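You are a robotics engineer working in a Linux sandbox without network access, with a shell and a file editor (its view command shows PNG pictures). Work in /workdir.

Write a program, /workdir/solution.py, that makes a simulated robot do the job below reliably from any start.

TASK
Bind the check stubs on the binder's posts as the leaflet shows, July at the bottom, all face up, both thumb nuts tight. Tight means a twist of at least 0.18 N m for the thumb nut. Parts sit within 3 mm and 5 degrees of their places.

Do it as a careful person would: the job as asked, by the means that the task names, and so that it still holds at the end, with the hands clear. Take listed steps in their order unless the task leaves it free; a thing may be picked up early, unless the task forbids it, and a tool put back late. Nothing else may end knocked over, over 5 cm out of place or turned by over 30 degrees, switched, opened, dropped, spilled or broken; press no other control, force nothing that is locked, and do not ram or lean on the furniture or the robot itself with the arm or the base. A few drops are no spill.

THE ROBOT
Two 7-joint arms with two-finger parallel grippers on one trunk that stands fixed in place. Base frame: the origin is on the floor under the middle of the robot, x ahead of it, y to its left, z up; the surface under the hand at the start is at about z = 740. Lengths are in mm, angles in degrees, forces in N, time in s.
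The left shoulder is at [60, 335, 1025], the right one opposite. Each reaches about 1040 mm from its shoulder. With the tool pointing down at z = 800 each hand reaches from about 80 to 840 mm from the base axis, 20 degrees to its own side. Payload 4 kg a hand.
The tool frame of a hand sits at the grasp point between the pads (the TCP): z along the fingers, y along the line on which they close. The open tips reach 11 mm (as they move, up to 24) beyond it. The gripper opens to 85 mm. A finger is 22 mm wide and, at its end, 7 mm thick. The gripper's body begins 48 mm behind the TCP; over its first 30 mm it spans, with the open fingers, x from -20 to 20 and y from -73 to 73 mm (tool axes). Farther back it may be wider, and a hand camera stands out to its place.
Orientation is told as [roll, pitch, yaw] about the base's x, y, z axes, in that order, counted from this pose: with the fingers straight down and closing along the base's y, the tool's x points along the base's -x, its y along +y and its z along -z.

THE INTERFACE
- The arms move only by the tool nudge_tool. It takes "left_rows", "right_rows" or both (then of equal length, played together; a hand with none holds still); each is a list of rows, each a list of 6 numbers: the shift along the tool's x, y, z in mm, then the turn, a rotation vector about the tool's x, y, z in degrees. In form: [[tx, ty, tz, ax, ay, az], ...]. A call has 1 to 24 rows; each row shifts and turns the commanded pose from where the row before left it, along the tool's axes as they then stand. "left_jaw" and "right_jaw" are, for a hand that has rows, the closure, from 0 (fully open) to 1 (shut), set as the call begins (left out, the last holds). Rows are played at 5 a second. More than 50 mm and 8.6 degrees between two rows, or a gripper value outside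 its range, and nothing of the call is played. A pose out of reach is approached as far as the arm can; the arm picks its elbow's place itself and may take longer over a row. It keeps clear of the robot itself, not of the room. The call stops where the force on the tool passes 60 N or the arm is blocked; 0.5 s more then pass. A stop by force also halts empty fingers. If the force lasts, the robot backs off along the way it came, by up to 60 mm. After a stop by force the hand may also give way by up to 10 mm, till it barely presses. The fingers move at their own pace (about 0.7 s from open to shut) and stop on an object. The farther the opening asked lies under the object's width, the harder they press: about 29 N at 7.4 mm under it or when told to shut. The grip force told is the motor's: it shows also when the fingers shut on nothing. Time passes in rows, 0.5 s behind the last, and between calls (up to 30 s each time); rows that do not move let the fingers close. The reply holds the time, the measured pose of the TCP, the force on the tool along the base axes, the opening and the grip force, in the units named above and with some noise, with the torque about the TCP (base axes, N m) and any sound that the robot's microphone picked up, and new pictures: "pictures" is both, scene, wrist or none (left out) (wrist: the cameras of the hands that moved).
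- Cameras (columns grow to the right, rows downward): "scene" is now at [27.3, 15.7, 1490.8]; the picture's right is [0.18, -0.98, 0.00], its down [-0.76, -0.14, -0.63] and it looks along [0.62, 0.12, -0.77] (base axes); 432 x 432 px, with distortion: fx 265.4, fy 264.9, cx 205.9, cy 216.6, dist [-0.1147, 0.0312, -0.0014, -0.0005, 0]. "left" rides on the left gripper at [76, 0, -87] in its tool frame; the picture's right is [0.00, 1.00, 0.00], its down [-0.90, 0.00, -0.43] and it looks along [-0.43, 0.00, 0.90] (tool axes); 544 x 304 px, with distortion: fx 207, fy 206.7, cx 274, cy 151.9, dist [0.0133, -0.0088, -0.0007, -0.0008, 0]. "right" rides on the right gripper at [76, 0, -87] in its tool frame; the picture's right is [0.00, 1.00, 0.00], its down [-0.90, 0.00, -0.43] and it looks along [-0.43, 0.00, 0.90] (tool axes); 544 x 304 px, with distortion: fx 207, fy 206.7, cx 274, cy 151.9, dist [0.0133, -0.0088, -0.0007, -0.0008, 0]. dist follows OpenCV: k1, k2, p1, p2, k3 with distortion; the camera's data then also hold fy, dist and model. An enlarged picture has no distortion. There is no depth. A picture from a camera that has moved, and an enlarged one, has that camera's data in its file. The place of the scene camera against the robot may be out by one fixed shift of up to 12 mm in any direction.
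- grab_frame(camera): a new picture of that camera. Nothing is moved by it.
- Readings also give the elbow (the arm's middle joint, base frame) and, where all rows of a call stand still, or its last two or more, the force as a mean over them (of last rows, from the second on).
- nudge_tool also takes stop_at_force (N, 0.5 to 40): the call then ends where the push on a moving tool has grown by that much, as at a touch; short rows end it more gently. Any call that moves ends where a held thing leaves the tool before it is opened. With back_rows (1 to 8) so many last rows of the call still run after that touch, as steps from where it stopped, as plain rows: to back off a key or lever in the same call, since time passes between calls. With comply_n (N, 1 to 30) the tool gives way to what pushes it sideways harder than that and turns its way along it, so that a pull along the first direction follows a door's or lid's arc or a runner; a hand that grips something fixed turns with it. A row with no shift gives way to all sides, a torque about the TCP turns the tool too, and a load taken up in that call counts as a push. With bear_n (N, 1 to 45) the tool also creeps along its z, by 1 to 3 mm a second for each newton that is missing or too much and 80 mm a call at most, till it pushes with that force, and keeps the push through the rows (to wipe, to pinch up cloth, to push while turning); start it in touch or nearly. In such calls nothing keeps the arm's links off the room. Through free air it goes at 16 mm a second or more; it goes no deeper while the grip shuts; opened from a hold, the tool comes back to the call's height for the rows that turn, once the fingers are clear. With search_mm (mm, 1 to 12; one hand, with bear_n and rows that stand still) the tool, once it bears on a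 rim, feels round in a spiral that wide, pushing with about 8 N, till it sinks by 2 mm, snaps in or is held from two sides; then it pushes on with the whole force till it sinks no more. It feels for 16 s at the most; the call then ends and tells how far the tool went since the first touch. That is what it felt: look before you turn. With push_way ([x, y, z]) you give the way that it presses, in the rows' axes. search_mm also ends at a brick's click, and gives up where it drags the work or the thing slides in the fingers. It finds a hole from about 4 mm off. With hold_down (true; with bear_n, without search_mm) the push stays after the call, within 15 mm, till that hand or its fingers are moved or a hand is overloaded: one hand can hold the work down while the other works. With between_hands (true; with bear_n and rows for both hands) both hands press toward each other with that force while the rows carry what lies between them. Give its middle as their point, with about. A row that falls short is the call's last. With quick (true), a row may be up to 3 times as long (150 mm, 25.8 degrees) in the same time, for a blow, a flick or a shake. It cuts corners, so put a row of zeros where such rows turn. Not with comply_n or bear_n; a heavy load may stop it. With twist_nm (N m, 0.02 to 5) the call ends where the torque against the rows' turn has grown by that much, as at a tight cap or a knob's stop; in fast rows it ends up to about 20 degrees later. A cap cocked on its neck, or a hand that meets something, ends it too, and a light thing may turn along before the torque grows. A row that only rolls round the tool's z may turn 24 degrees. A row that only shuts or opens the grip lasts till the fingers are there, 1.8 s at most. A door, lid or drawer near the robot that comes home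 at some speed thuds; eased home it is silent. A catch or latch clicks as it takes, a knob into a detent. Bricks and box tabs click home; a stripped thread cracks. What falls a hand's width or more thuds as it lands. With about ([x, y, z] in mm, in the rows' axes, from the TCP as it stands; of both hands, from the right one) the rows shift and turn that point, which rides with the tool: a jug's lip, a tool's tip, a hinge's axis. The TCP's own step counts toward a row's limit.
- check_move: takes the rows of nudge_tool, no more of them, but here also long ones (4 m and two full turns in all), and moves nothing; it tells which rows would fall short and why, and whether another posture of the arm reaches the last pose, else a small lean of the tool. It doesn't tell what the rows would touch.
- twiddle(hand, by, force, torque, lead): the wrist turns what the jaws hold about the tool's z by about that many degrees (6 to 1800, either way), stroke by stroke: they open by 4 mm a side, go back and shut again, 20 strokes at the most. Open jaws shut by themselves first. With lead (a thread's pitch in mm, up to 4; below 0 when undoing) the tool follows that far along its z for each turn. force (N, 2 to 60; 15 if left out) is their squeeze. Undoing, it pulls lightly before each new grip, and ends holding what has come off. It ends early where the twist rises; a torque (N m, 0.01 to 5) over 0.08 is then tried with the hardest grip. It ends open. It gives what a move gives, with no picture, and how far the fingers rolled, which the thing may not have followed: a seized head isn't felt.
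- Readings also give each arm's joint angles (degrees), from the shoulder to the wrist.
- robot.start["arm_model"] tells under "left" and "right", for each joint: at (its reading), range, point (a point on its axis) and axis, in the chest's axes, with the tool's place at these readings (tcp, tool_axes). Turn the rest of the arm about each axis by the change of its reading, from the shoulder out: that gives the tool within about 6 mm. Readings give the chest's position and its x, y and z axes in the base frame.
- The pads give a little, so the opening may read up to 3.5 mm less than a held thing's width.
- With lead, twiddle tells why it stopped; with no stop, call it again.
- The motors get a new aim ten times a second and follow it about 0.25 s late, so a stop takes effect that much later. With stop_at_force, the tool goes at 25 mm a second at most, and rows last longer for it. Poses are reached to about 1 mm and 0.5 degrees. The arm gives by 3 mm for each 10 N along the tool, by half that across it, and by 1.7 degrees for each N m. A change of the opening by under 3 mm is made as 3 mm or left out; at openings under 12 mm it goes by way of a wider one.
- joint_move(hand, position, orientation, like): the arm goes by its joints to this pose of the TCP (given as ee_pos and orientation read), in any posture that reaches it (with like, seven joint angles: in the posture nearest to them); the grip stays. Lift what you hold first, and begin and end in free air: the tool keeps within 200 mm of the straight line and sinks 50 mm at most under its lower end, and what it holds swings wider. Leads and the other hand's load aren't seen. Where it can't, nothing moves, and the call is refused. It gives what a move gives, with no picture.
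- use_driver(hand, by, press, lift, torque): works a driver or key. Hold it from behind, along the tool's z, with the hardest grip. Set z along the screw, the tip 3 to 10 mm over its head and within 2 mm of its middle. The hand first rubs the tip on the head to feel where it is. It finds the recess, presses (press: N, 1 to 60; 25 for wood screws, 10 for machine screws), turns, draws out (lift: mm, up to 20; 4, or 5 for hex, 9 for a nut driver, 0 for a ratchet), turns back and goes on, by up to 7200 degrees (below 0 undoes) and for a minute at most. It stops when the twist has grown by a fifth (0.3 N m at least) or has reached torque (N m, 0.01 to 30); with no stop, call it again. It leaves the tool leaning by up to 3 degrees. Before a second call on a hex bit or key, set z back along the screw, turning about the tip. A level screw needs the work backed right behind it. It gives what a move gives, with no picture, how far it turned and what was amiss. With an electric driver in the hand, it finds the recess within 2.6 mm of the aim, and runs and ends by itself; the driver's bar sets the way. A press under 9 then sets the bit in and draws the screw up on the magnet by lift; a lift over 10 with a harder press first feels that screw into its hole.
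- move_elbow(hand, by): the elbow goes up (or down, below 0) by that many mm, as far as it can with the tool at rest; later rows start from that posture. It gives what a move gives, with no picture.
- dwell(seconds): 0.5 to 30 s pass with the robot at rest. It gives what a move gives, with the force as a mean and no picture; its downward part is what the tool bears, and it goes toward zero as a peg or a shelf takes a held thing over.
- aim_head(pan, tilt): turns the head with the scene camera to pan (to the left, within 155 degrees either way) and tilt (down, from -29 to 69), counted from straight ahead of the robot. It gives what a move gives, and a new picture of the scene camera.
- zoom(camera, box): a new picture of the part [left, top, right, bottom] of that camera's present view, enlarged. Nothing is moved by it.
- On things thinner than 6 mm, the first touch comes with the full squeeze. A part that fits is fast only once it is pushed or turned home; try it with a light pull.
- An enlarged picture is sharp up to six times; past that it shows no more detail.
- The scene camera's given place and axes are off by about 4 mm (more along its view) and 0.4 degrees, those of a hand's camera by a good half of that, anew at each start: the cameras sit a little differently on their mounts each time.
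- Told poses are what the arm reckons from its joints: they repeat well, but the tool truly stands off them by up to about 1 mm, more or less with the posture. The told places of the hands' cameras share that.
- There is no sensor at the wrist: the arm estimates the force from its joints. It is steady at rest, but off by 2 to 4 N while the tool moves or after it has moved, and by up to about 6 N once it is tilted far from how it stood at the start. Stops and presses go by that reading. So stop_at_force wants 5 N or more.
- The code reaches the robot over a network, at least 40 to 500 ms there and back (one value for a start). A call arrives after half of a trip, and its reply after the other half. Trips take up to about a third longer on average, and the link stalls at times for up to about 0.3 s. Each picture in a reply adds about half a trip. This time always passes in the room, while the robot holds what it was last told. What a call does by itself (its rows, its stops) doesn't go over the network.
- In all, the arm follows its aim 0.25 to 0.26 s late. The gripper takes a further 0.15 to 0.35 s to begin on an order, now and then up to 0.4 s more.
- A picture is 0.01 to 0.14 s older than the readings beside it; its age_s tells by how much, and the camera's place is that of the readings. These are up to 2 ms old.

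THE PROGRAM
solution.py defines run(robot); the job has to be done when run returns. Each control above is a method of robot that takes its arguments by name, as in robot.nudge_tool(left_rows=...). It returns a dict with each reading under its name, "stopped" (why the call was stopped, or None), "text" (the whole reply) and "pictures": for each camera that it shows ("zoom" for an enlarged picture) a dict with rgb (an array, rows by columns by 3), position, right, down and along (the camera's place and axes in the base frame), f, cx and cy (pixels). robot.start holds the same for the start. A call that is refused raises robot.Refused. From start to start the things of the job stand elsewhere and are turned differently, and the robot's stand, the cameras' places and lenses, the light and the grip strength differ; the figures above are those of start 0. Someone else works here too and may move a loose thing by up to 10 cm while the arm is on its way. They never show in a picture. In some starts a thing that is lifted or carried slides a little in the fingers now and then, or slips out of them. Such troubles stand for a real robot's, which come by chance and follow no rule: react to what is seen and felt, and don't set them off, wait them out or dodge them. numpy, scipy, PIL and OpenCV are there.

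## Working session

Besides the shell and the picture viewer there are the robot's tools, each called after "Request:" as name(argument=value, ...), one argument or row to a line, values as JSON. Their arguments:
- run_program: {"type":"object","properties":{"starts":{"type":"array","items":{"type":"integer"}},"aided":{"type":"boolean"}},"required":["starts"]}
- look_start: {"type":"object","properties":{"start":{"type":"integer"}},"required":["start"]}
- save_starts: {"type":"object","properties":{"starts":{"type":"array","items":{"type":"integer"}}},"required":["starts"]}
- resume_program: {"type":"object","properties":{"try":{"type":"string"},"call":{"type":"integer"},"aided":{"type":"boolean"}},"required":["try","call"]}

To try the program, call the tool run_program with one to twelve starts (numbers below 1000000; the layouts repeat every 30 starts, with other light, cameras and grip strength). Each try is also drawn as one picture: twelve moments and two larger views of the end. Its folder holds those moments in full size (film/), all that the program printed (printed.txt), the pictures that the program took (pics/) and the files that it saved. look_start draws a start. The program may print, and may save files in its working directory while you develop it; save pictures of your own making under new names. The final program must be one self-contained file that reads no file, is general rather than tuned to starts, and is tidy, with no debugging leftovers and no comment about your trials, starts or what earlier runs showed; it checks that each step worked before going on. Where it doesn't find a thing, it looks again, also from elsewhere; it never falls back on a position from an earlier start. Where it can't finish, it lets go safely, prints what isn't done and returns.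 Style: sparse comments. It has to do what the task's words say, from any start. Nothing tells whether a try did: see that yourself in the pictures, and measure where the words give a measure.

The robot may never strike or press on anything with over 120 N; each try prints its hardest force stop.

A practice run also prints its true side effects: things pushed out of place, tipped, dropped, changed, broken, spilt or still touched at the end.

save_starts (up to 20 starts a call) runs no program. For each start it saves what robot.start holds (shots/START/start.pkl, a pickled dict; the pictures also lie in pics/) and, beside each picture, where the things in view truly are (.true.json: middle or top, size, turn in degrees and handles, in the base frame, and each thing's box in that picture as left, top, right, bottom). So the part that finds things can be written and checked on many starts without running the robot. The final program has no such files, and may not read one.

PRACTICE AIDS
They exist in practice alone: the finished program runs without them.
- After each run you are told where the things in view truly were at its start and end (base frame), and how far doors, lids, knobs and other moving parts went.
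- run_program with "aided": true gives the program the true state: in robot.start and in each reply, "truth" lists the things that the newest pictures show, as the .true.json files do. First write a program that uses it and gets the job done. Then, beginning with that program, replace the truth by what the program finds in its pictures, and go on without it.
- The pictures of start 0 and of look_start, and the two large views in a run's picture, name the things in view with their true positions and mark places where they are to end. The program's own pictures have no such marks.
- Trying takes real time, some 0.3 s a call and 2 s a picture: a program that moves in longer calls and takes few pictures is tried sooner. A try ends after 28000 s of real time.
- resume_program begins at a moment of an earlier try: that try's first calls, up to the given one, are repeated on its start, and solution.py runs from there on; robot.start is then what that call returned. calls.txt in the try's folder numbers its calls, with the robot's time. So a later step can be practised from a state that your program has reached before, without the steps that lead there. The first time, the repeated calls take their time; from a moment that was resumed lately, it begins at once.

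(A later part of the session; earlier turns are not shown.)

```bash
cd /workdir && cat src/40_hand.py; sed -n 1,330p src/50_job.py
```

```text
# ---------------------------------------------------------------- the hands

STILL = [0.0] * 6
FULL = 85.0
PARK_JOINTS = [-55, 9, -46, 93, 7, 80, 97]
ARM = (275.0, 727.0)
WRIST = (0, 0, -309.5)


def tip_reach(opening):
    """How far the fingertips stand beyond the TCP."""
    return np.sqrt(57.15 ** 2 - (opening / 2 - 5.1) ** 2) - 32.5


def hull(opening):
    """Points on the outside of the gripper, its camera and the wrist."""
    jaw = opening / 2
    slices = [(0, 11, jaw + 7, 22), (0, 11, jaw + 11, 0), (0, 16, jaw + 30, -25), (0, 20, min(jaw + 42, 73), -50),
              (0, 20, min(jaw + 50, 73), -75), (0, 40, 55, -100), (78, 22, 24, -80), (78, 28, 24, -110),
              (25, 70, 45, -135), (0, 60, 60, -170), (0, 65, 65, -230)]
    return np.concatenate([rectangle(half_x, half_y, 10)[:, 0] + (x, 0, z) for x, half_x, half_y, z in slices])


def fingertips(opening):
    """Points on the fingers' ends and a little way up, with a margin."""
    tip = grid(12, 4.5, 1.5) + (0, opening / 2 + 3.5, tip_reach(opening))
    tips = np.r_[tip, tip * (1, -1, 1)]
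    return np.r_[tips, tips - (0, 0, 8)]


class Hand:
    def __init__(self, robot, readings, name):
        self.robot, self.readings, self.name = robot, readings, name
        self.side = 1 if name == "left" else -1
        self.shoulder = shift(60, 335 * self.side, 1025)
        self.rest = level(380, 440 * self.side, 1080, 90 * self.side) @ DOWN
        self.lens = View(robot.start["pictures"][name])
        self.mount = inv(self.pose) @ self.lens.told
        self.fix = np.eye(4)
        self.aim = self.pose
        self.hold = np.eye(4)
        self.stuck = False

    def read(self, key):
        return self.readings[f"{self.name}_{key}"]

    @property
    def pose(self):
        pose = shift(*self.read("ee_pos"))
        pose[:3, :3] = Rotation.from_euler("xyz", self.read("orientation"), degrees=True).as_matrix()
        return pose @ DOWN

    @property
    def load(self):
        """The pose of the part in the jaws."""
        return self.pose @ self.hold

    def call(self, control, **arguments):
        reply = getattr(self.robot, control)(**arguments)
        self.readings.update(reply)
        return reply

    def play(self, rows, opening=None, **options):
        """Plays rows; returns why they were stopped, if they were."""
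        if opening is not None:
            options[f"{self.name}_jaw"] = float(np.clip(1 - opening / FULL, 0, 1))
        for start in range(0, len(rows), 24):
            batch = [[float(v) for v in row] for row in rows[start:start + 24]]
            stopped = self.call("nudge_tool", **{f"{self.name}_rows": batch}, **options)["stopped"]
            for row in batch:
                self.aim = self.aim @ twist(row)
            miss = untwist(inv(self.aim) @ self.pose)
            if not stopped and (np.linalg.norm(miss[:3]) > 20 or np.linalg.norm(miss[3:]) > 6):
                stopped, self.stuck = "the arm fell short", True
                note(self, "SHORT", self.aim, miss, text=True)  # DBG
            if stopped:
                self.aim = self.pose
                return stopped
        return None

    def azimuth(self, pose):
        dx, dy = pose[:2, 3] - self.shoulder[:2, 3]
        return np.degrees(np.arctan2(dy, dx)) * self.side

    def winding(self, pose):
        """The tool's yaw against the arm's plane; the wrist allows about 10 to 345."""
        return (self.side * lean_and_yaw(pose)[1] - self.azimuth(pose)) % 360

    def upright(self, x, y, z, winding):
        return level(x, y, z, self.side * (winding + self.azimuth(shift(x, y)))) @ DOWN

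    def stretch(self, pose):
        return np.linalg.norm(apply(pose, WRIST) - self.shoulder[:3, 3])

    def reaches(self, pose):
        return ARM[0] <= self.stretch(pose) <= ARM[1]

    def leaned(self, pose, pivot=None):
        """The pose, leant toward the shoulder or away from it as far as the arm's length asks."""
        pivot = shift(*(pose if pivot is None else pivot)[:3, 3]) @ turn(z=self.side * self.azimuth(pose))
        for angle in np.arange(0, 60, 0.5) * np.sign(np.mean(ARM) - self.stretch(pose)):
            leaning = pivot @ turn(y=angle) @ inv(pivot) @ pose
            if self.reaches(leaning):
                break
        return leaning

    def path(self, start, goal, speed):
        (lean, yaw), (last_lean, last_yaw) = lean_and_yaw(start), lean_and_yaw(goal)
        spin = wrap(last_yaw - yaw)
        if abs(spin) > 25:
            wound = self.winding(goal) + self.azimuth(goal) - self.winding(start) - self.azimuth(start)
            spin += 360 * round((self.side * wound - spin) / 360)
        way = goal[:3, 3] - start[:3, 3]
        count = int(max(np.linalg.norm(way) / (speed / 5), np.hypot(spin, np.linalg.norm(last_lean - lean)) / 8)) + 1
        return [shift(*start[:3, 3] + way * share) @ turn(*lean + (last_lean - lean) * share) @ turn(z=yaw + spin * share) @ DOWN
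                for share in np.arange(1, count + 1) / count]

    def rows(self, goals, speed):
        poses = [self.aim]
        for goal in goals:
            poses += self.path(poses[-1], goal, speed)
        return [untwist(inv(a) @ b) for a, b in zip(poses, poses[1:])]

    def move(self, *goals, speed=200.0, opening=None, **options):
        stopped = self.play(self.rows(goals, speed) + [STILL] * 2, opening, **options)
        miss = untwist(inv(self.aim) @ self.pose)
        if np.abs(miss).max() > 3.5 or stopped and not options: note(self, "missed", goals[-1], self.winding(goals[-1]), miss, text=True)  # DBG
        self.aim = self.aim @ twist(miss * (1.0 if np.linalg.norm(miss[:3]) > 1.0 else 0.5))
        return stopped

    def roll(self, by, step, opening=None, **options):
        count = int(abs(by) / step) + 1
        return self.play([[0, 0, 0, 0, 0, by / count]] * count, opening, **options)

    def raised(self, pose, height):
        return self.leaned(shift(z=max(0.0, height - pose[2, 3])) @ pose)

    def set_jaws(self, opening):
        self.play([STILL] * 5, opening)

    def home(self):
        self.call("joint_move", hand=self.name, position=self.rest[:3, 3].tolist(),
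                  orientation=[0, 0, 90 * self.side], like=PARK_JOINTS)
        self.aim, self.stuck = self.rest, False

    def holds(self, part):
        return self.read("gripper_force") > 3 and abs(self.read("opening") - part.width + 1) < 4

    def look(self, points=None):
        """A picture, enlarged to the given points of the room."""
        if points is None:
            return View(self.robot.grab_frame(camera=self.name)["pictures"][self.name], self.fix)
        pixels = self.lens.project(points, self.pose @ self.mount @ self.fix)
        return View(enlarge(self.robot, self.name, pixels, self.lens.size), self.fix)


# ---------------------------------------------------------------- the job

CRUISE = POST_TOP + 50
LOW = TABLE + 65
BERTH = 170.0
STEEP = 24.0
NUT_DOWN = POST_TOP + 1
MEETING = shift(430, 0, 935)
JIGGLES = ((0, 0, 0), (0, 0.6, 0), (0, -0.6, 0), (0.6, 0, 0), (-0.6, 0, 0))
TRIES = 24


class Trouble(Exception):
    """A step did not work."""


class Missing(Trouble):
    """A thing is not to be seen from anywhere."""


def backed(part, tool, by):
    """A pose on the way to a grip: along the tool for a sheet, straight over a ring."""
    return tool @ shift(z=-by) if isinstance(part, Sheet) else shift(z=by) @ tool


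class Job:
    def __init__(self, robot):
        self.robot = robot
        readings = dict(robot.start)
        self.hands = [Hand(robot, readings, name) for name in ("left", "right")]
        self.sheets = make_sheets()
        self.washers, self.nuts = make_rings()
        self.done, self.lifted, self.tight = [], set(), set()
        self.spots, self.bad_grips, self.tried, self.failures = {}, [], [], 0
        self.stack = Stack()
        self.binder = self.leaflet = None
        self.scene_shift = np.eye(4)

    # Moving about

    def detour(self, pose):
        """A point in front of the leaflet, for a pose beside it."""
        back = apply(inv(self.leaflet), pose[:3, 3])[1] + 60
        return [shift(*self.leaflet[:3, 1] * -back) @ pose] if back > 20 and pose[2, 3] < 1050 else []

    def travel(self, hand, goal, opening=None, height=CRUISE):
        for other in self.hands:
            if other is not hand and apart(other.aim, other.rest) > 5 and goal is not hand.rest:
                self.travel(other, other.rest)
        rise, over = hand.raised(hand.aim, height), hand.raised(goal, height)
        way = self.detour(rise) + self.detour(over) if apart(rise, over) > 60 else []
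        stopped = hand.move(rise, *way, over, hand.leaned(goal), opening=opening)
        if stopped:
            raise Trouble(stopped)

    def carry(self, hand, goal):
        """Brings a part to the goal, low over the table except near the binder."""
        line_ = np.linspace(hand.aim[:2, 3], goal[:2, 3])
        near = np.flatnonzero(np.linalg.norm(line_ - self.face()[:2, 3], axis=1) < BERTH)
        if len(near) and near[0] > 0:
            self.travel(hand, shift(*line_[near[0] - 1] - goal[:2, 3], LOW - goal[2, 3]) @ goal, height=LOW)
        self.travel(hand, goal, height=CRUISE if len(near) else LOW)

    def park(self):
        for hand in self.hands:
            if apart(hand.aim, hand.rest) > 5:
                self.travel(hand, hand.rest)

    def unwind(self, hand):
        """Brings an arm that has run into the end of a joint back to its usual posture."""
        with suppress(Trouble):
            self.travel(hand, shift(*hand.rest[:3, 3] - hand.aim[:3, 3]) @ hand.aim, height=CRUISE + 80)
        hand.home()

    def nearest(self, pose):
        return min(self.hands, key=lambda hand: apart(hand.shoulder, pose))

    def overhead(self, hand, pose, height):
        """A tool pose over a sheet's pose, the way round that suits the wrist."""
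        tools = [level(*pose[:2, 3], height, yaw_of(pose) + flip) @ DOWN for flip in (0, 180)]
        return min(tools, key=lambda tool: abs(hand.winding(tool) - 175))

    # Looking over the table

    def head_view(self):
        self.park()
        whole = View(self.robot.aim_head(pan=0, tilt=52)["pictures"]["scene"])
        view = self.shifted(View(panorama(self.robot, "scene", whole, REGION, 900)))
        self.leaflet = find_leaflet(view)
        return view

    def shifted(self, view):
        return View(view.picture, inv(view.told) @ self.scene_shift @ view.told)

    def overviews(self):
        """Views of the whole table, each with whether it is the head's."""
        yield self.head_view(), True
        stands = [(hand, level(540, 250 * hand.side, 1050, yaw * hand.side) @ DOWN) for hand in self.hands for yaw in (90, -90)]
        if self.binder is not None:
            hand = self.nearest(self.binder)
            stands.insert(0, (hand, level(*self.face()[:2, 3], 1010, 180) @ DOWN))
        for hand, stand in stands:
            self.travel(hand, stand)
            yield View(panorama(self.robot, hand.name, hand.look(), REGION, 380), hand.fix), False
            self.park()

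    def survey(self, view, from_head):
        """Notes where the loose parts seem to be; returns further places worth a look for each ring."""
        face = self.face()
        homes = np.array([sheet.home[:2, 3] for sheet in self.sheets if sheet.home is not None] or [AREA[:2, 3]])

        def is_free(pose):
            x, y = view.cast(face, apply(inv(face), pose[:3, 3]))
            return not behind_leaflet(view, self.leaflet, pose[:3, 3]) and (abs(x) > 60 or abs(y) > 27)

        def onto_stack(pose, height):
            plane = shift(z=height - face[2, 3]) @ face
            x, y = view.cast(plane, apply(inv(plane), pose[:3, 3]))
            return level(*apply(plane, (x, y, 0)), yaw_of(pose)) if abs(x) < 60 and abs(y) < 30 else pose

        def is_near(pose):
            return (pose[:2, 3] > homes.min(0) - (120, 150)).all() and (pose[:2, 3] < homes.max(0) + (300, 150)).all()

        sheets, hunches = [sheet for sheet in self.sheets if sheet not in self.done], {}
        for sheet, match in zip(sheets, find_sheets(view, sheets, is_free) if sheets else []):
            spots = [] if match is None else [match]
            if from_head and sheet.tint is not None:
                spots = [onto_stack(patch, POST_TOP) for patch in find_patches(view, self.leaflet, sheet)[:3]] + spots
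            elif from_head and spots:
                sheet.tint = colour_at(view, match, sheet.face)
                sheet.home = level(*match[:2, 3], BAR_TOP, yaw_of(match))
            if sheet in self.lifted:
                spots = [pose for pose in find_slanted(view, sheet)[:2] if tilt_of(pose) > STEEP and is_near(pose)] + spots
            self.spots[sheet] = distinct(spots)
        for rings in (self.washers, self.nuts) if not sheets else ():
            ring = rings[0]
            circles = [pair for pair in find_rings(view, ring, shift(z=2) @ AREA, AREA_HALF) if is_free(pair[0])]
            circles = sorted(circles + find_rings(view, ring, face, (62, 26)), key=second, reverse=True)
            patches = [(onto_stack(patch, face[2, 3] + ring.thick), 0) for patch in find_patches(view, self.leaflet, ring)]
            found = [(pose, score) for pose, score in circles + patches if self.is_loose(ring, pose) and is_near(pose)]
            spots = distinct(pose for pose, score in found if score > 0.56)
            hunches.update(dict.fromkeys(rings, distinct(map(first, found))[len(spots):][:3]))
            self.spots.update(dict.fromkeys(rings, spots[:3]))
            note(self, "rings", [(p[:3, 3], s) for p, s in found][:4])  # DBG
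        note(self, "survey", [len(v) for v in self.spots.values()], view=view)  # DBG
        return hunches

    def is_loose(self, ring, pose):
        return all(apart(pose, self.binder @ shift(post)) > 12
                   for post, other in self.stack.rings.items() if other.thick >= ring.thick)

    def guesses(self, part):
        """Places to look for a part: from the last survey, then from new ones."""
        hunches, views = [], self.overviews()
        while True:
            while self.spots.get(part):
                yield self.spots[part].pop(0)
            yield from hunches
            view = next(views, None)
            if view is None:
                return
            hunches = self.survey(*view).get(part, [])

    # Measuring the binder

    def face(self):
        return self.binder @ self.stack.to_face()

    def confirm_binder(self, sight, *stacks):
        """Looks for the binder with sight(): where it last was, else wherever it seems to be now."""
        last = self.binder
        if last is not None and sight():
            return
        for view, _ in self.overviews():
            for stack in (self.stack, *stacks):
                self.binder = find_binder(view, self.leaflet, stack)
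                if self.binder is not None and sight():
                    return
                self.binder = last
        raise Missing("the binder is not to be seen")

    def sight_binder(self, hand):
        """Finds the binder by its top layer; the hand is empty."""
        face = self.face()
        self.travel(hand, self.overhead(hand, face, max(CRUISE, self.stack.height + 95)))
        view = hand.look(corners(face, self.stack.top.half, 35))
        turns = np.arange(-20, 21, 2)
        pose, score = search(view, face, self.stack.outline(), 32, 1.0, np.r_[turns, turns + 180])
        pose, quality = fit([(view, self.stack.top_edges())], pose, FLAT, (2, 1, 0.6))
        note(self, "sight", pose, score, quality, view=view, show=[(pose, self.stack.top.outline)])  # DBG
        if quality > 0.5:
            self.binder = pose @ inv(self.stack.to_face())
        return quality > 0.5

    def sight_posts(self, hand, posts=POSTS, reach=7, leeway=1.5):
        """Measures the tips of the posts; returns the sightings, or None."""
        sights = []
        for x in posts:
            tip = self.binder @ shift(x)
            view = hand.look(np.r_[corners(tip, (3, 3), reach), corners(tip @ shift(z=-12), (3, 3), reach)])
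            tip, quality = find_tip(view, tip, reach)
            note(self, "tip", tip, quality, view=view, show=[(tip, post_outline(view, tip))], quiet=quality > 0.6)  # DBG
            if quality < 0.45:
                return None
            sights.append((view, x, tip[:3, 3]))
        if len(posts) == 1:
            self.binder = level(*sights[0][2], yaw_of(self.binder)) @ shift(-posts[0])
            return sights
        a, b = sights[0][2], sights[1][2]
        if abs(np.linalg.norm(b - a) - 2 * POST_X) > leeway:
            return None
        self.binder = level(*(a + b) / 2, np.degrees(np.arctan2(*(b - a)[1::-1])))
        return sights

    def calibrate(self, hand, needed):
        """Finds how the hand's camera sits on its mount, from the posts seen from several sides."""
        self.confirm_binder(lambda: self.sight_binder(hand))
        sights = []
        for winding, lift in ((70, 35), (160, 70), (250, 35), (160, 35)):
            if hand.move(hand.leaned(hand.upright(*self.binder[:2, 3], POST_TOP + lift, winding) @ shift(-25))):
                return False
            sights += self.sight_posts(hand, reach=12, leeway=6.0) or []

        def errors(guess):
            binder = level(*guess[6:8], POST_TOP, guess[8])
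            misses = [(view.project(apply(binder, (x, 0, 0)), view.told @ twist(guess[:6])) - view.project(tip))
                      * view.grain(tip) / 0.1 for view, x, tip in sights]
            return np.concatenate(misses + [guess[:3] / 2, guess[3:6] / 0.25])

        best = least_squares(errors, [0] * 6 + [*self.binder[:2, 3], yaw_of(self.binder)], loss="soft_l1")
        note(self, "calib", best.x, len(sights), np.abs(best.fun).max() / 10)  # DBG
        good = (np.abs(best.fun[:-6]).reshape(-1, 2) < 7).all(1)
        if good.sum() >= 5:
            hand.fix = twist(best.x[:6])
            self.binder = level(*best.x[6:8], POST_TOP, best.x[8])
        return good.sum() >= needed

    # Taking a part

    def sheet_grips(self, hand, sheet, pose):
        """Grips across a sheet; thin ones are first tried with level jaws that reach down to the lower edge."""
        steep = tilt_of(pose) > STEEP
        if sheet.thick < 5 and not steep and not self.failures:
            roll = np.degrees(np.arctan2(pose[2, 1], pose[2, 2]))
            pose = pose @ turn(x=-roll) @ shift(z=-sheet.half[1] * abs(np.sin(np.radians(roll))))
        for flip, aside, pitch in product((0, 180), (0, -15, 15, -30, 30, -45, 45), (0, -18, 18, -35, 35) if steep else (0,)):
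            grip = level(aside, 0, -sheet.depth, flip) @ DOWN @ turn(y=pitch) @ shift(z=-tip_reach(sheet.width))
            tool = hand.leaned(pose @ grip)
            winding = max(abs(hand.winding(end) - 175) for end in ((tool,) if steep else (tool, self.binder @ grip)))
            cost = winding / 160 + max(0, winding - 165) + abs(aside) / 45 + 0.4 * (abs(aside) > 20)
            if steep:
                cost += (tilt_of(tool) / 35) ** 2 + max(pitch / 120, -pitch / 40) + tilt_of(inv(tool) @ pose @ grip) / 5
            yield cost, tool

    def ring_grips(self, hand, ring, pose):
        """Grips across a ring, leaning only about the line on which the jaws close."""
        on_edge = tilt_of(pose) > ON_EDGE
        ways = []
        for pitch in (0, 6, -6, 10, -10, 14, -14, 18, -18, 22, -22, 27, -27, 33, -33, 40, -40):
            for aside in (0, -3, 3, -5.5, 5.5):
                middle = aside + np.clip(pitch / 2.5, -5, 5)
                depth = ring.depth - ring.thick / 2 - 11 * abs(np.sin(np.radians(pitch)))
                if abs(middle) < 7:
                    ways.append((abs(aside) / 100 + abs(pitch) / 80,
                                 shift(middle, 0, depth) @ turn(y=pitch) @ shift(z=-tip_reach(ring.width))))
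        for winding in range(15, 341, 5):
            upright = hand.upright(*apply(pose, (0, 0, -ring.thick / 2)), winding)
            x, y, z = pose[:3, 2] @ upright[:3, :3]
            square = upright if on_edge else upright @ turn(y=np.degrees(np.arctan(x / z)))
            for cost, way in ways if abs(y) < 0.2 else ():
                if hand.reaches(shift(z=8) @ square @ way):
                    yield cost + abs(winding - 170) / 3000 + 3 * abs(y) + 0.3 * (on_edge and x < 0), square @ way

    def room(self, points):
        """At least how far points are from the stack and the leaflet."""
        return min(self.stack.gap(apply(inv(self.binder), points)).min(), leaflet_gap(self.leaflet, points).min() - 8)

    def crowding(self, tool, body):
        points = apply(tool, body)
        return max(0, 4 - self.room(points)) / 4 + max(0, TABLE + 25 - points[body[:, 2] < -40, 2].min()) / 10

    def best_grip(self, hand, part, pose, clutter=None):
        """The tool pose that takes the part best, or None."""
        body, tips = hull(part.gape), fingertips(part.gape)
        grips = (self.sheet_grips if isinstance(part, Sheet) else self.ring_grips)(hand, part, pose)
        best = (np.inf, None)
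        for cost, tool in sorted(grips, key=first):
            if cost > best[0]:
                break
            sight = np.linspace(pose[:3, 3], apply(shift(z=40) @ tool @ hand.mount, (0, 0, 0)), 20)[4:]
            cost += self.crowding(tool, body) + max(0, 14 - self.room(sight)) / 25
            cost += sum(np.exp(-(apart(tool, bad) / 5) ** 2) for bad in self.bad_grips if abs(tool[:3, 1] @ bad[:3, 1]) > 0.96)
            if clutter:
                cost += hindrance(clutter(apply(tool, tips))) + abs(wrap(yaw_of(tool) - yaw_of(hand.aim))) / 1500
            best = min(best, (cost, tool), key=first)
        return best[1]

    def is_wanted(self, view, part, pose):
        """Whether the thing at pose is this part, and loose."""
        if isinstance(part, Ring):
            return self.is_loose(part, pose)
        colour = colour_at(view, pose, part.face)
        gaps = {other: colour_gap(colour, other.colour) for other in self.sheets if other not in self.done}
        note(self, "colour", colour, gaps[part], min(gaps.values()))  # DBG
        return gaps[part] < min(0.5, min(gaps.values()) + 0.12)

    def clutter(self, view, part, pose):
        return find_clutter(view, part, pose, [corners(sheet.home, sheet.half, -5) for sheet in self.sheets
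                                               if sheet.home is not None and sheet not in self.lifted | {part}])

    def is_clear(self, tool, opening):
        return self.room(apply(tool, hull(opening))) > -1

    def viewpoint(self, hand, part, tool, lifts, backs):
        """The first pose over a grip that is clear of the stack and the leaflet, or None."""
        if tool is None:
            return None
        stands = (hand.leaned(backed(part, tool, lift) @ shift(-back)) for lift in lifts for back in backs)
        return next((stand for stand in stands if self.is_clear(shift(z=-8) @ stand, part.gape + 10)), None)

    def inspect(self, hand, part, guess):
        """Measures a part from two places; returns its pose and a grip for it, or None."""
        sheet = isinstance(part, Sheet)
        stand = self.viewpoint(hand, part, self.best_grip(hand, part, guess), (110, 140, 170),
                               (0, 25, -25) if sheet else (35, 15, -10, -35))
        if stand is None:
            return None
        self.travel(hand, stand, part.gape)
        far = hand.look(corners(guess, part.half, 35))
        rough = locate([far], part, guess, 34)
```

```bash
cd /workdir && sed -n 331,830p src/50_job.py
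```

```text
        note(self, "far " + part.name, rough, view=far, show=[(guess, part.outline) if rough is None else (rough, part.edges(far, rough))])  # DBG
        if rough is None or not self.is_wanted(far, part, rough):
            return None
        pose = upper_side(part, flatten(rough, 3 if sheet else 18))
        clutter = self.clutter(far, part, pose)
        stand = self.viewpoint(hand, part, self.best_grip(hand, part, pose, clutter), (40, 60, 80, 100, 120), (0,))
        if stand is None:
            return None
        self.travel(hand, stand, height=max(hand.aim[2, 3], CRUISE))
        near = hand.look(corners(pose, part.half, 14))
        pose = locate([far, near], part, rough, 10)
        note(self, "near", pose, view=near, show=[] if pose is None else [(pose, part.edges(near, pose))], truth=part)  # DBG
        if pose is None or not TABLE - 3 < apply(pose, (0, 0, -part.thick / 2))[2] < POST_TOP + 25:
            return None
        pose = flatten(pose, 3 if sheet else 8)
        if sheet and not is_printed(near, pose) and not is_printed(far, pose):
            pose = other_side(part, pose)
        return pose, self.best_grip(hand, part, upper_side(part, pose), clutter)

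    def rubs(self, hand, part, pose):
        """Ways to slide a part with the shut fingertips pressed on it, as (cost, tool, steps)."""
        points = apply(pose, grid(0.4 * part.half[0], 0.4 * part.half[1], 0.4 * part.half[1]))
        tools = (hand.leaned(hand.upright(*point, winding) @ turn(y=pitch)) @ shift(z=-tip_reach(0.0))
                 for point in points for winding in range(25, 326, 15) for pitch in (0, -12, 12))
        tool = min(tools, key=lambda tool: self.crowding(tool, hull(0.0)) + apart(tool, pose) / 60
                   + abs(hand.winding(tool) - 175) / 1000)
        yield 0.3 + min(1.5, tilt_of(pose) / 8), tool, circle(1.0, count=36)[:, 0], 0.0

    def pushes(self, hand, sheet, pose, clutter):
        """Ways to push a sheet by an edge."""
        heading = yaw_of(pose @ turn(z=90) if abs(pose[2, 1]) > abs(pose[2, 0]) else pose)
        for angle, flip in product((0, 90, 180, 270), (0, 180)):
            frame = level(*pose[:2, 3], 0, heading + angle)
            _, back, low = apply(inv(frame) @ pose, sheet.box).min(0)
            foot = frame @ level(0, back - 12, max(TABLE, low - 3), flip)
            tool = hand.leaned(foot @ DOWN) @ shift(z=-tip_reach(0.0))
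            cost = hindrance(clutter(apply(tool, fingertips(0.0)))) + max(0, abs(hand.winding(tool) - 175) - 160)
            yield cost, tool, [frame[:3, 1]], 5.0

    def slide(self, hand, part, pose, grip):
        """Slides a part to where the jaws have room for it."""
        self.travel(hand, hand.raised(hand.aim, CRUISE + 30))
        clutter = self.clutter(hand.look(), part, pose)
        rim, body, tips = apply(pose, part.border[::3, 0]), hull(part.gape + 14), fingertips(part.gape + 6)
        grip, shut = shift(*pose[:2, 3] - grip[:2, 3]) @ grip, hull(0.0)

        def cost(way):
            price, tool, step, _ = way
            swept = rim + np.linspace(0, 1, 30)[:, None, None] * step
            moved, end = shift(*step) @ grip, shift(*step) @ tool
            return (price + min(3, self.crowding(moved, body) / 2) + hindrance(clutter(apply(moved, tips)))
                    + 12 * (clutter(swept).max(0) ** 2).mean()
                    + max(0, min(0, self.room(rim)) - self.room(swept.reshape(-1, 3)))
                    + 2 * max(self.crowding(shift(*share * step) @ tool, shut) for share in (0, 0.5, 1))
                    + sum(np.exp(-(apart(place, tried) / 20) ** 2) for place in (moved, end) for tried in self.tried)
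                    + np.linalg.norm(step) / 150 + max(0, 300 - moved[0, 3]) / 10)

        ways = list(self.rubs(hand, part, pose))
        if isinstance(part, Sheet):
            ways += self.pushes(hand, part, pose, clutter)
        _, tool, step, gap = way = min(((price, tool, length * along, gap) for price, tool, alongs, gap in ways
                                        for along in alongs for length in (15, 25, 40, 55, 75, 100)), key=cost)
        note(self, "drag", pose, step, cost(way), tool, gap, self.is_clear(tool, 0.0), view=hand.look(), show=[(shift(*step) @ pose, part.border), (tool @ shift(z=24), rectangle(11, 7))])  # DBG
        if self.is_clear(tool, 0.0):
            self.travel(hand, hand.raised(tool, CRUISE), 0.0)
            hand.move(shift(z=-2 if gap else -15) @ tool, speed=25, stop_at_force=5)
            short = hand.pose[2, 3] - tool[2, 3]
            if gap and short < part.thick + 4:
                hand.move(hand.leaned(shift(*step + gap * unit(step)) @ hand.pose), speed=25, stop_at_force=10)
            elif not gap and abs(short) < 12:
                hand.move(hand.leaned(shift(*step) @ hand.aim), speed=25, bear_n=6)
            note(self, "slid", short, hand.pose, hand.read("force"), hand.readings["stopped"])  # DBG
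        self.tried += [pose, shift(*step) @ tool]
        self.failures = 0
        self.spots[part].insert(0, level(*pose[:3, 3] + 0.8 * step, yaw_of(pose)))

    def grasp(self, hand, part, tool):
        """Feels down beside the part and shuts the jaws on it; returns how far the floor kept them short."""
        longer = tip_reach(part.width) - tip_reach(part.gape)
        doubt = 0.0 if isinstance(part, Sheet) else 3.0
        if hand.move(hand.leaned(backed(part, tool, part.depth + 8)), speed=60, stop_at_force=12):
            raise Trouble(f"the way to the {part.name} is blocked")
        hand.move(shift(z=-longer - 1.5 - doubt) @ tool, speed=12, stop_at_force=6)
        short = hand.pose[2, 3] + longer - tool[2, 3]
        note(self, "down", short, hand.read("force"), hand.readings["stopped"])  # DBG
        if short > max(4.0, part.depth - 2.5):
            raise Trouble(f"the way to the {part.name} is blocked")
        hand.move(shift(z=max(-doubt, short + (0.3 if part.thick > 3 else -0.7))) @ tool, speed=25)
        hand.set_jaws(part.squeeze)
        note(self, "shut", hand.read("opening"), hand.read("gripper_force"), hand.read("force"))  # DBG
        if not hand.holds(part):
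            raise Trouble(f"no grip on the {part.name}")
        return short

    def fetch(self, part):
        """Finds a part and lifts it; returns the hand and whether its grip is fit for threading."""
        sheet = isinstance(part, Sheet)
        for guess in self.guesses(part):
            hand = self.nearest(guess)
            pose, tool = self.inspect(hand, part, guess) or (None, None)
            if tool is None:
                continue
            if self.failures >= 2 or not self.is_clear(tool, part.gape) or sheet and abs(pose[2, 1]) > 0.6:
                self.slide(hand, part, upper_side(part, pose), tool)
                raise Trouble(f"there was no room to take the {part.name}")
            if sheet and part.home is not None and apart(part.home, pose) < 12 and part not in self.lifted:
                part.home = level(*pose[:2, 3], BAR_TOP, yaw_of(pose))
            self.lifted.add(part)
            self.spots[part].insert(0, upper_side(part, pose) if sheet else level(*pose[:3, 3]))
            self.bad_grips.append(tool)
            self.failures += 1
            short = self.grasp(hand, part, tool)
            hand.hold = inv(hand.pose) @ upper_side(part, pose)
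            if hand.move(hand.leaned(shift(z=20) @ hand.aim), speed=60) or not hand.holds(part):
                raise Trouble(f"the {part.name} slipped out")
            self.spots[part].pop(0)
            self.bad_grips, self.tried, self.failures = [], [], 0
            if not sheet and tilt_of(pose) > ON_EDGE:
                # Laid down leaning, a ring that stood on its edge falls flat.
                hand.hold = shift(z=tip_reach(part.width) - 5) @ turn(y=-57) @ DOWN @ shift(z=part.thick / 2)
                return hand, False
            if sheet and tilt_of(pose) > STEEP:
                self.hold_level(hand)
                return hand, False
            if pose[2, 2] < 0:
                return self.turn_over(hand, part), False
            askew = part.thick < 5 and (short > 3 or abs(pose[2, 1]) > 0.07) if sheet else tilt_of(pose) > 4
            return hand, not askew and abs(inv(hand.hold)[0, 3]) < 22
        raise Missing(f"the {part.name} is not to be seen")

    def hold_level(self, hand):
        """Lifts a sheet that leant on something clear of the posts and turns it level."""
        lifted = shift(z=CRUISE + 20 - hand.load[2, 3]) @ hand.load
        stopped = hand.move(*(hand.leaned(place @ inv(hand.hold)) for place in (lifted, flatten(lifted, 90))), speed=100)
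        if stopped:
            raise Trouble(stopped)

    def turn_over(self, hand, part):
        """Passes the held part to the other hand, which takes it from behind; returns that hand."""
        sheet = isinstance(part, Sheet)
        other = self.hands[hand is self.hands[0]]
        grip = inv(hand.hold)
        self.travel(hand, hand.upright(*MEETING[:3, 3] + (0, 120 * hand.side, 0), 180 + 30))
        if hand.move(MEETING @ turn(x=-90 * hand.side) @ turn(z=180 - yaw_of(grip)) @ grip) or not hand.holds(part):
            raise Trouble(f"the {part.name} slipped out")
        back = other_side(part, hand.load)
        aside, depth = (np.copysign(30, grip[0, 3]), part.depth) if sheet else (0, 7)
        tools = [back @ level(aside, 0, -depth, spin) @ DOWN @ shift(z=-tip_reach(part.width))
                 for spin in ((0, 180) if sheet else (90 - yaw_of(grip), 270 - yaw_of(grip)))]
        tool = max(tools, key=lambda tool: tool[0 if sheet else 2, 0])
        if other.move(tool @ shift(z=-60), opening=part.width + 20) or other.move(tool, speed=25, stop_at_force=10):
            other.move(tool @ shift(z=-60))
            raise Trouble(f"the other hand does not get at the {part.name}")
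        other.set_jaws(part.squeeze)
        note(self, "handed", other.read("opening"), other.read("force"), hand.read("opening"), hand.read("force"), view=View(self.robot.grab_frame(camera="scene")["pictures"]["scene"]))  # DBG
        giver, taker = (hand, other) if other.holds(part) else (other, hand)
        giver.set_jaws(part.width + 20)
        giver.move(giver.aim @ shift(z=-60), giver.rest)
        other.hold = inv(other.pose) @ back
        taker.move(taker.upright(*MEETING[:3, 3] + (0, 120 * taker.side, 0), 180 + 30))
        if not other.holds(part):
            raise Trouble(f"the other hand did not get the {part.name}")
        return other

    def set_down(self, hand, part):
        """Lays the held part down: a ring between free bars, a sheet on them or, if need be, on a bundle."""
        sheet = isinstance(part, Sheet)
        places = []
        for other in self.sheets:
            free = other is part or other in self.done
            if other.home is not None and (free or sheet and min(part.thick, other.thick) > 5):
                height = part.thick + (other.thick * (not free) if sheet else -8)
                places += [shift(-6 * free) @ other.home @ level(0, 0, height, spin)
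                           for spin in range(0, 360, 180 if sheet else 15)]
        grip = inv(hand.hold)

        def cost(place):
            tool = place @ grip
            return (apart(tool, hand.aim) + abs(hand.winding(tool) - hand.winding(hand.aim)) / 4
                    + 1000 * (not hand.reaches(tool) or abs(hand.winding(tool) - 175) > 160)
                    + 300 * self.crowding(tool, hull(part.gape)) + 40 * place[2, 3])

        place = min(places, key=cost)
        self.carry(hand, shift(z=30) @ place @ grip)
        hand.move(hand.leaned(shift(z=0.5) @ place @ grip), speed=20, stop_at_force=8)
        hand.set_jaws(part.gape)
        self.spots[part].insert(0, place)
        note(self, "set down", place, hand.pose, hand.read("force"))  # DBG

    def let_go(self, part):
        """Frees the jaws and lifts them clear."""
        for hand in self.hands:
            if hand.holds(part) and hand.load[2, 3] > TABLE + 30:
                with suppress(Trouble):
                    self.set_down(hand, part)
            if apart(hand.aim, hand.rest) > 5:
                if hand.read("gripper_force") > 3 and hand.read("opening") > 3:
                    hand.set_jaws(part.gape)
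                hand.move(hand.raised(hand.aim, CRUISE))
            if hand.stuck:
                self.unwind(hand)

    # Putting a part on the posts

    def sight_held(self, hand, part, reach):
        """Measures how the part sits in the jaws; returns how far its holes have moved in them."""
        if not hand.holds(part):
            raise Trouble(f"the {part.name} slipped out")
        sheet = isinstance(part, Sheet)
        last = hand.load
        view = hand.look(corners(last, part.half, reach + 2))
        fits = []
        for sinks, pitches in (((0,), (0,)), ((-4, -2, 0, 2), (-12, -8, -5, -2.5, 0, 2.5, 5, 8, 12) if sheet else (0,))):
            poses = [last @ shift(z=sink) @ turn(y=pitch) for sink in sinks for pitch in pitches]
            pose, _ = best_match(view, poses, part.flanks, (reach, 3) if sheet else reach, part.res / 2)
            fits.append(fit([(view, part.flanks)], pose, (3, 3, 3, 0, 3, 2) if sheet else (3, 3, 3, 2, 2, 0),
                            (3, 1.5, 0.8, 0.5, 0.3, 0.3)))
            if fits[0][1] > 0.8:
                break
        pose, quality = max(fits, key=second)
        note(self, "held", untwist(inv(last) @ pose), [q for _, q in fits], view=view, show=[(pose, part.flanks)])  # DBG
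        if quality < 0.55:
            raise Trouble(f"the {part.name} sits badly in the jaws")
        hand.hold = inv(hand.pose) @ flatten(pose, 2.0 if sheet else 4.0)
        return np.abs(apply(hand.load, part.holes[:, 0]) - apply(last, part.holes[:, 0])).max()

    def seat(self, hand, part, post):
        """The part's pose on the binder, with its underside level with the posts' tips."""
        if isinstance(part, Sheet):
            return shift(0, -HOLE_Y, part.thick)

        def cost(seat):
            tool = self.binder @ seat @ inv(hand.hold)
            winding = hand.winding(tool)
            return (tilt_of(inv(tool) @ hand.leaned(tool)) + abs(winding - hand.winding(hand.aim)) / 100
                    + max(0, abs(winding - 175) - 155))

        return min((level(post, 0, part.thick, spin) for spin in range(0, 360, 10)), key=cost)

    def deliver(self, hand, part, post):
        """Threads the held part on its post or posts, lowers it and lets go."""
        sheet = isinstance(part, Sheet)
        seat = self.seat(hand, part, post)

        def tool(lift, aside=(0, 0, 0)):
            place = self.binder @ shift(*aside) @ shift(z=lift) @ seat
            return hand.leaned(place @ inv(hand.hold), place @ shift(z=-part.thick))

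        def sight_posts():
            self.carry(hand, shift(*self.binder[:3, 1] * -45 * sheet) @ tool(32) @ shift(-35))
            return self.sight_posts(hand) if sheet else self.sight_posts(hand, (post,))

        for _ in range(3):
            self.confirm_binder(sight_posts)
            self.sight_held(hand, part, 9)
            hand.move(tool(15), tool(5), speed=80)
            self.sight_held(hand, part, 4)
            holes = part.holes[:, 0]
            miss = np.abs(apply(hand.load, holes) - apply(self.binder @ seat, holes))[:, :2].max()
            note(self, "miss", miss)  # DBG
            if miss > 1.0:
                hand.move(tool(3), speed=25)
            hand.move(tool(-5), speed=10, stop_at_force=7)
            moved = self.sight_held(hand, part, 4)
            depth = POST_TOP + part.thick - hand.load[2, 3]
            note(self, "enter", moved, depth, untwist(inv(self.binder @ seat) @ hand.load), hand.read("force"))  # DBG
            if moved < 2.0 and depth > 2.5:
                break
            hand.move(tool(12), speed=50)
        else:
            raise Trouble(f"the {part.name} does not go on")
        if part in self.nuts:
            hand.move(tool(-11), speed=6, stop_at_force=6)
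        else:
            self.lower(hand, part, tool)
        note(self, "low", hand.load[2, 3] - self.stack.level_of(part), hand.read("force"), hand.read("opening"), hand.readings["stopped"])  # DBG
        hand.set_jaws(part.gape)

    def lower(self, hand, part, tool):
        """Lowers a threaded part to just over the stack, jiggling it where it catches under the thread."""
        low = self.stack.height - POST_TOP + 1 + max(0, part.depth - part.thick)
        for aside in JIGGLES:
            lift = hand.load[2, 3] - part.thick - POST_TOP
            if lift < low + 3 or not hand.holds(part):
                return
            if any(aside):
                note(self, "caught", lift, aside, untwist(inv(tool(lift)) @ hand.pose))  # DBG
                hand.move(tool(min(lift + 3, -4), aside), speed=25)
            hand.move(tool(low, aside), speed=25, stop_at_force=8)

    def lies_right(self, hand, part, post, enough):
        """Whether the part is seen where it belongs."""
        sheet = isinstance(part, Sheet)
        if sheet:
            place = self.face() @ shift(z=part.thick)
            self.travel(hand, self.overhead(hand, place, CRUISE) @ shift(-15), part.gape)
        else:
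            place = self.binder @ shift(post, 0, self.stack.level_of(part) - POST_TOP)
            self.travel(hand, hand.upright(*place[:2, 3], CRUISE, hand.winding(hand.aim)), part.gape)
        view = hand.look(corners(place, part.half, 12))
        slack = (2, 2, 2, 0, 0, 2) if sheet else (2, 2, 0, 0, 0, 0)
        pose, quality = fit([(view, part.border)], place, slack, (1.5, 1, 0.6, 0.5) if sheet else (3, 2, 1, 0.6))
        off = np.abs(untwist(inv(place) @ pose))
        colour = colour_at(view, pose, part.face)
        note(self, "seated", off, quality, colour, colour_gap(colour, part.colour), colour_gap(colour, self.stack.top.colour), view=view, show=[(pose, part.border)])  # DBG
        return (quality > enough and (off < (2.5, 2.5, 3.5, 1, 1, 2.5)).all()
                and colour_gap(colour, part.colour) < colour_gap(colour, self.stack.top.colour) + 0.25)

    def is_seated(self, hand, part, post, enough=0.76):
        """Checks the part's place, allowing for a binder that has moved."""
        def sight():
            if post is not None:
                return self.sight_binder(hand)
            self.travel(hand, self.overhead(hand, self.face(), CRUISE) @ shift(-15))
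            return self.sight_posts(hand)

        if self.lies_right(hand, part, post, enough):
            return True
        last = self.binder
        with suppress(Missing):
            self.confirm_binder(sight, self.stack.plus(part, post))
        return np.abs(untwist(inv(last) @ self.binder)).max() > 0.7 and self.lies_right(hand, part, post, enough)

    def press(self, hand, part, post):
        """Pushes a part that hangs on the posts down with the fingertips; returns whether they got down."""
        if isinstance(part, Sheet):
            opening, tool = 0.0, self.overhead(hand, self.binder @ shift(0, 2), POST_TOP)
        else:
            opening, tool = 10.0, hand.upright(*apply(self.binder, (post, 0, 0)), hand.winding(hand.aim))
        self.travel(hand, shift(z=45) @ tool, opening)
        depth = POST_TOP - self.stack.level_of(part) - tip_reach(opening) + 1
        hand.move(hand.leaned(shift(z=-depth) @ tool), speed=20, stop_at_force=10)
        left = apply(hand.pose, (0, 0, tip_reach(opening)))[2] - self.stack.level_of(part)
        note(self, "press", left, hand.read("force"))  # DBG
        hand.move(hand.raised(hand.aim, CRUISE))
        return left < 3

    def try_mounting(self, part, post):
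        hand, firm = self.fetch(part)
        for _ in range(2):
            if not firm:
                self.set_down(hand, part)
                hand, firm = self.fetch(part)
        self.deliver(hand, part, post)
        if not self.is_seated(hand, part, post):
            if not (self.press(hand, part, post) and self.is_seated(hand, part, post, 0.55)):
                raise Trouble(f"the {part.name} is not in place")

    def mount(self, part, post=None):
        self.bad_grips, self.tried, self.failures, searches = [], [], 0, 0
        for _ in range(TRIES):
            try:
                self.try_mounting(part, post)
                break
            except Trouble as trouble:
                print(f"Trying again: {trouble}")
                note(self, "TROUBLE", truth=part, scene=True)  # DBG
                searches += isinstance(trouble, Missing)
                self.let_go(part)
                with suppress(Trouble):
                    if self.is_seated(self.nearest(self.binder), part, post):
                        break
                if searches == 2:
                    raise
        else:
            raise Trouble(f"the {part.name} could not be put on")
        self.done.append(part)
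        self.stack = self.stack.plus(part, post)

    # The thumb nuts

    def sight_nut(self, hand, post):
        """Finds the binder anew and returns how high the nut's face is."""
        nut = self.nuts[0]
        self.confirm_binder(lambda: self.sight_binder(hand))
        place = self.binder @ shift(post, 0, 4)
        sights = []
        for height, back in ((CRUISE, 35), (CRUISE - 10, 0)):
            self.travel(hand, hand.upright(*place[:2, 3], height, 165) @ shift(-back), nut.gape)
            view = hand.look(corners(place, nut.half, 10))
            sights.append((view, search(view, place, nut.outline, 8, 0.3)[0]))
        pose = level(*crossing(sights), yaw_of(place))
        pose, quality = fit([(view, nut.outline) for view, _ in sights], pose, (5, 5, 5, 0, 0, 0), (1.5, 1, 0.6, 0.4))
        note(self, "nut", untwist(inv(place) @ pose), pose[2, 3], quality, view=view, show=[(pose, nut.outline)])  # DBG
        if quality < 0.5 or apart(pose, place) > 4:
            raise Trouble("the thumb nut is not on its post")
        self.binder = shift(*(pose[:2, 3] - place[:2, 3])) @ self.binder
        return pose[2, 3]

    def stroke(self, hand, post, by, face):
        """Turns a nut while pressing the binder on the table; returns the twist and how far the jaws sank."""
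        nut = self.nuts[0]
        wound = winding = hand.winding(hand.aim)
        while not 20 <= winding - by * hand.side <= 330:
            winding += 45 * hand.side
        if winding != wound:
            hand.roll((wound - winding) * hand.side, 23.5)
        centre = apply(self.binder, (post, 0, 0))[:2]
        tool = hand.upright(*centre, face + 14, winding)
        for _ in range(4):
            if hand.move(tool):
                raise Trouble("the hand cannot get at the thumb nut")
            if apart(hand.pose, tool) < 0.9 and abs(hand.pose[2, 3] - tool[2, 3]) < 1.5:
                break
        hand.play([STILL] * 4, 0.0)
        if not hand.holds(nut):
            raise Trouble("no grip on the thumb nut")
        push, before = float(np.clip(0.38 * hand.read("gripper_force"), 6, 13)), hand.pose[2, 3]
        stopped = hand.roll(by, 23.5 if by > 60 else 7, bear_n=push)
        held, sunk = hand.read("moment")[2], before - hand.pose[2, 3]
        a = (hand.read("force")[2], hand.read("opening"), hand.read("gripper_force"))  # DBG
        hand.play([STILL] * 2, nut.gape + 1)
        hand.aim = hand.upright(*centre, hand.pose[2, 3] - push / 2, winding - by * hand.side)
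        note(self, "stroke", by, face, held - hand.read("moment")[2], sunk, a, stopped)  # DBG
        return held - hand.read("moment")[2], sunk

    def screw_down(self, hand, post):
        """Screws a nut on in ever shorter strokes; returns whether it has come to a firm stop."""
        left = 360 * max(0.0, self.sight_nut(hand, post) - NUT_DOWN)
        self.travel(hand, hand.upright(*apply(self.binder, (post, 0, 40)), 175 + 135 * hand.side))
        torque, signs = 0.0, int(post in self.tight)
        for _ in range(30):
            if signs or left < 700 and torque > 0.2:
                by = 8
            elif left < 150 or torque > 0.09:
                by = 27
            else:
                by = 90 if left < 550 else 270
            torque, sunk = self.stroke(hand, post, by, NUT_DOWN + np.clip(left / 360, 0, 6))
            left -= by
            if left < 700:
                signs += int(torque >= 0.25) + int(sunk > 1.2 + by / 100)
            if signs >= 2 and torque >= 0.25 or signs >= 4 and torque >= 0.21:
                return True
        return False

    def tighten(self, post):
        hand = self.nearest(self.binder @ shift(post))
        for _ in range(4):
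            try:
                if self.screw_down(hand, post) and self.sight_nut(hand, post) < NUT_DOWN + 1.8:
                    self.tight.add(post)
                    return
            except Trouble as trouble:
                print(f"Trying again: {trouble}")
                hand.set_jaws(self.nuts[0].gape)
            self.tight.discard(post)
        raise Trouble("a thumb nut does not get tight")

    # The whole

    def prepare(self):
        for hand in self.hands:
            hand.home()
        view = self.head_view()
        self.binder = seen = find_binder(view, self.leaflet, self.stack)
        for hand in self.hands:
            if not any(self.calibrate(hand, needed) for needed in (8, 8, 7, 6)):
                raise Trouble("the posts are not to be seen")
        if seen is not None and apart(seen, self.binder) < 28:
            self.scene_shift = shift(*(self.binder[:2, 3] - seen[:2, 3]))
            self.leaflet = self.scene_shift @ self.leaflet
        self.survey(self.shifted(view), True)
        note(self, "scene", self.scene_shift[:2, 3], truth=Base)  # DBG

    def run(self):
        self.prepare()
        for sheet in self.sheets:
            self.mount(sheet)
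        self.survey(self.head_view(), True)
        for rings in (self.washers, self.nuts):
            for ring, post in zip(rings, POSTS):
                self.mount(ring, post)
        for post in POSTS + POSTS[:1]:
            self.tighten(post)
        self.park()

    def give_up(self, reason):
        print(f"Stopped: {reason}")
        for part in self.sheets + self.washers + self.nuts:
            if part not in self.done:
                print(f"Not done: putting on the {part.name}")
        for _ in set(POSTS) - self.tight:
            print("Not done: tightening a thumb nut")
        with suppress(Trouble, self.robot.Refused):
            for part in self.sheets + self.washers + self.nuts:
                if any(hand.holds(part) for hand in self.hands) and part not in self.done:
                    self.let_go(part)
            if self.leaflet is not None:
                self.park()


def run(robot):
    job = Job(robot)
    try:
        job.run()
    except (Trouble, robot.Refused) as trouble:
        job.give_up(trouble)
```

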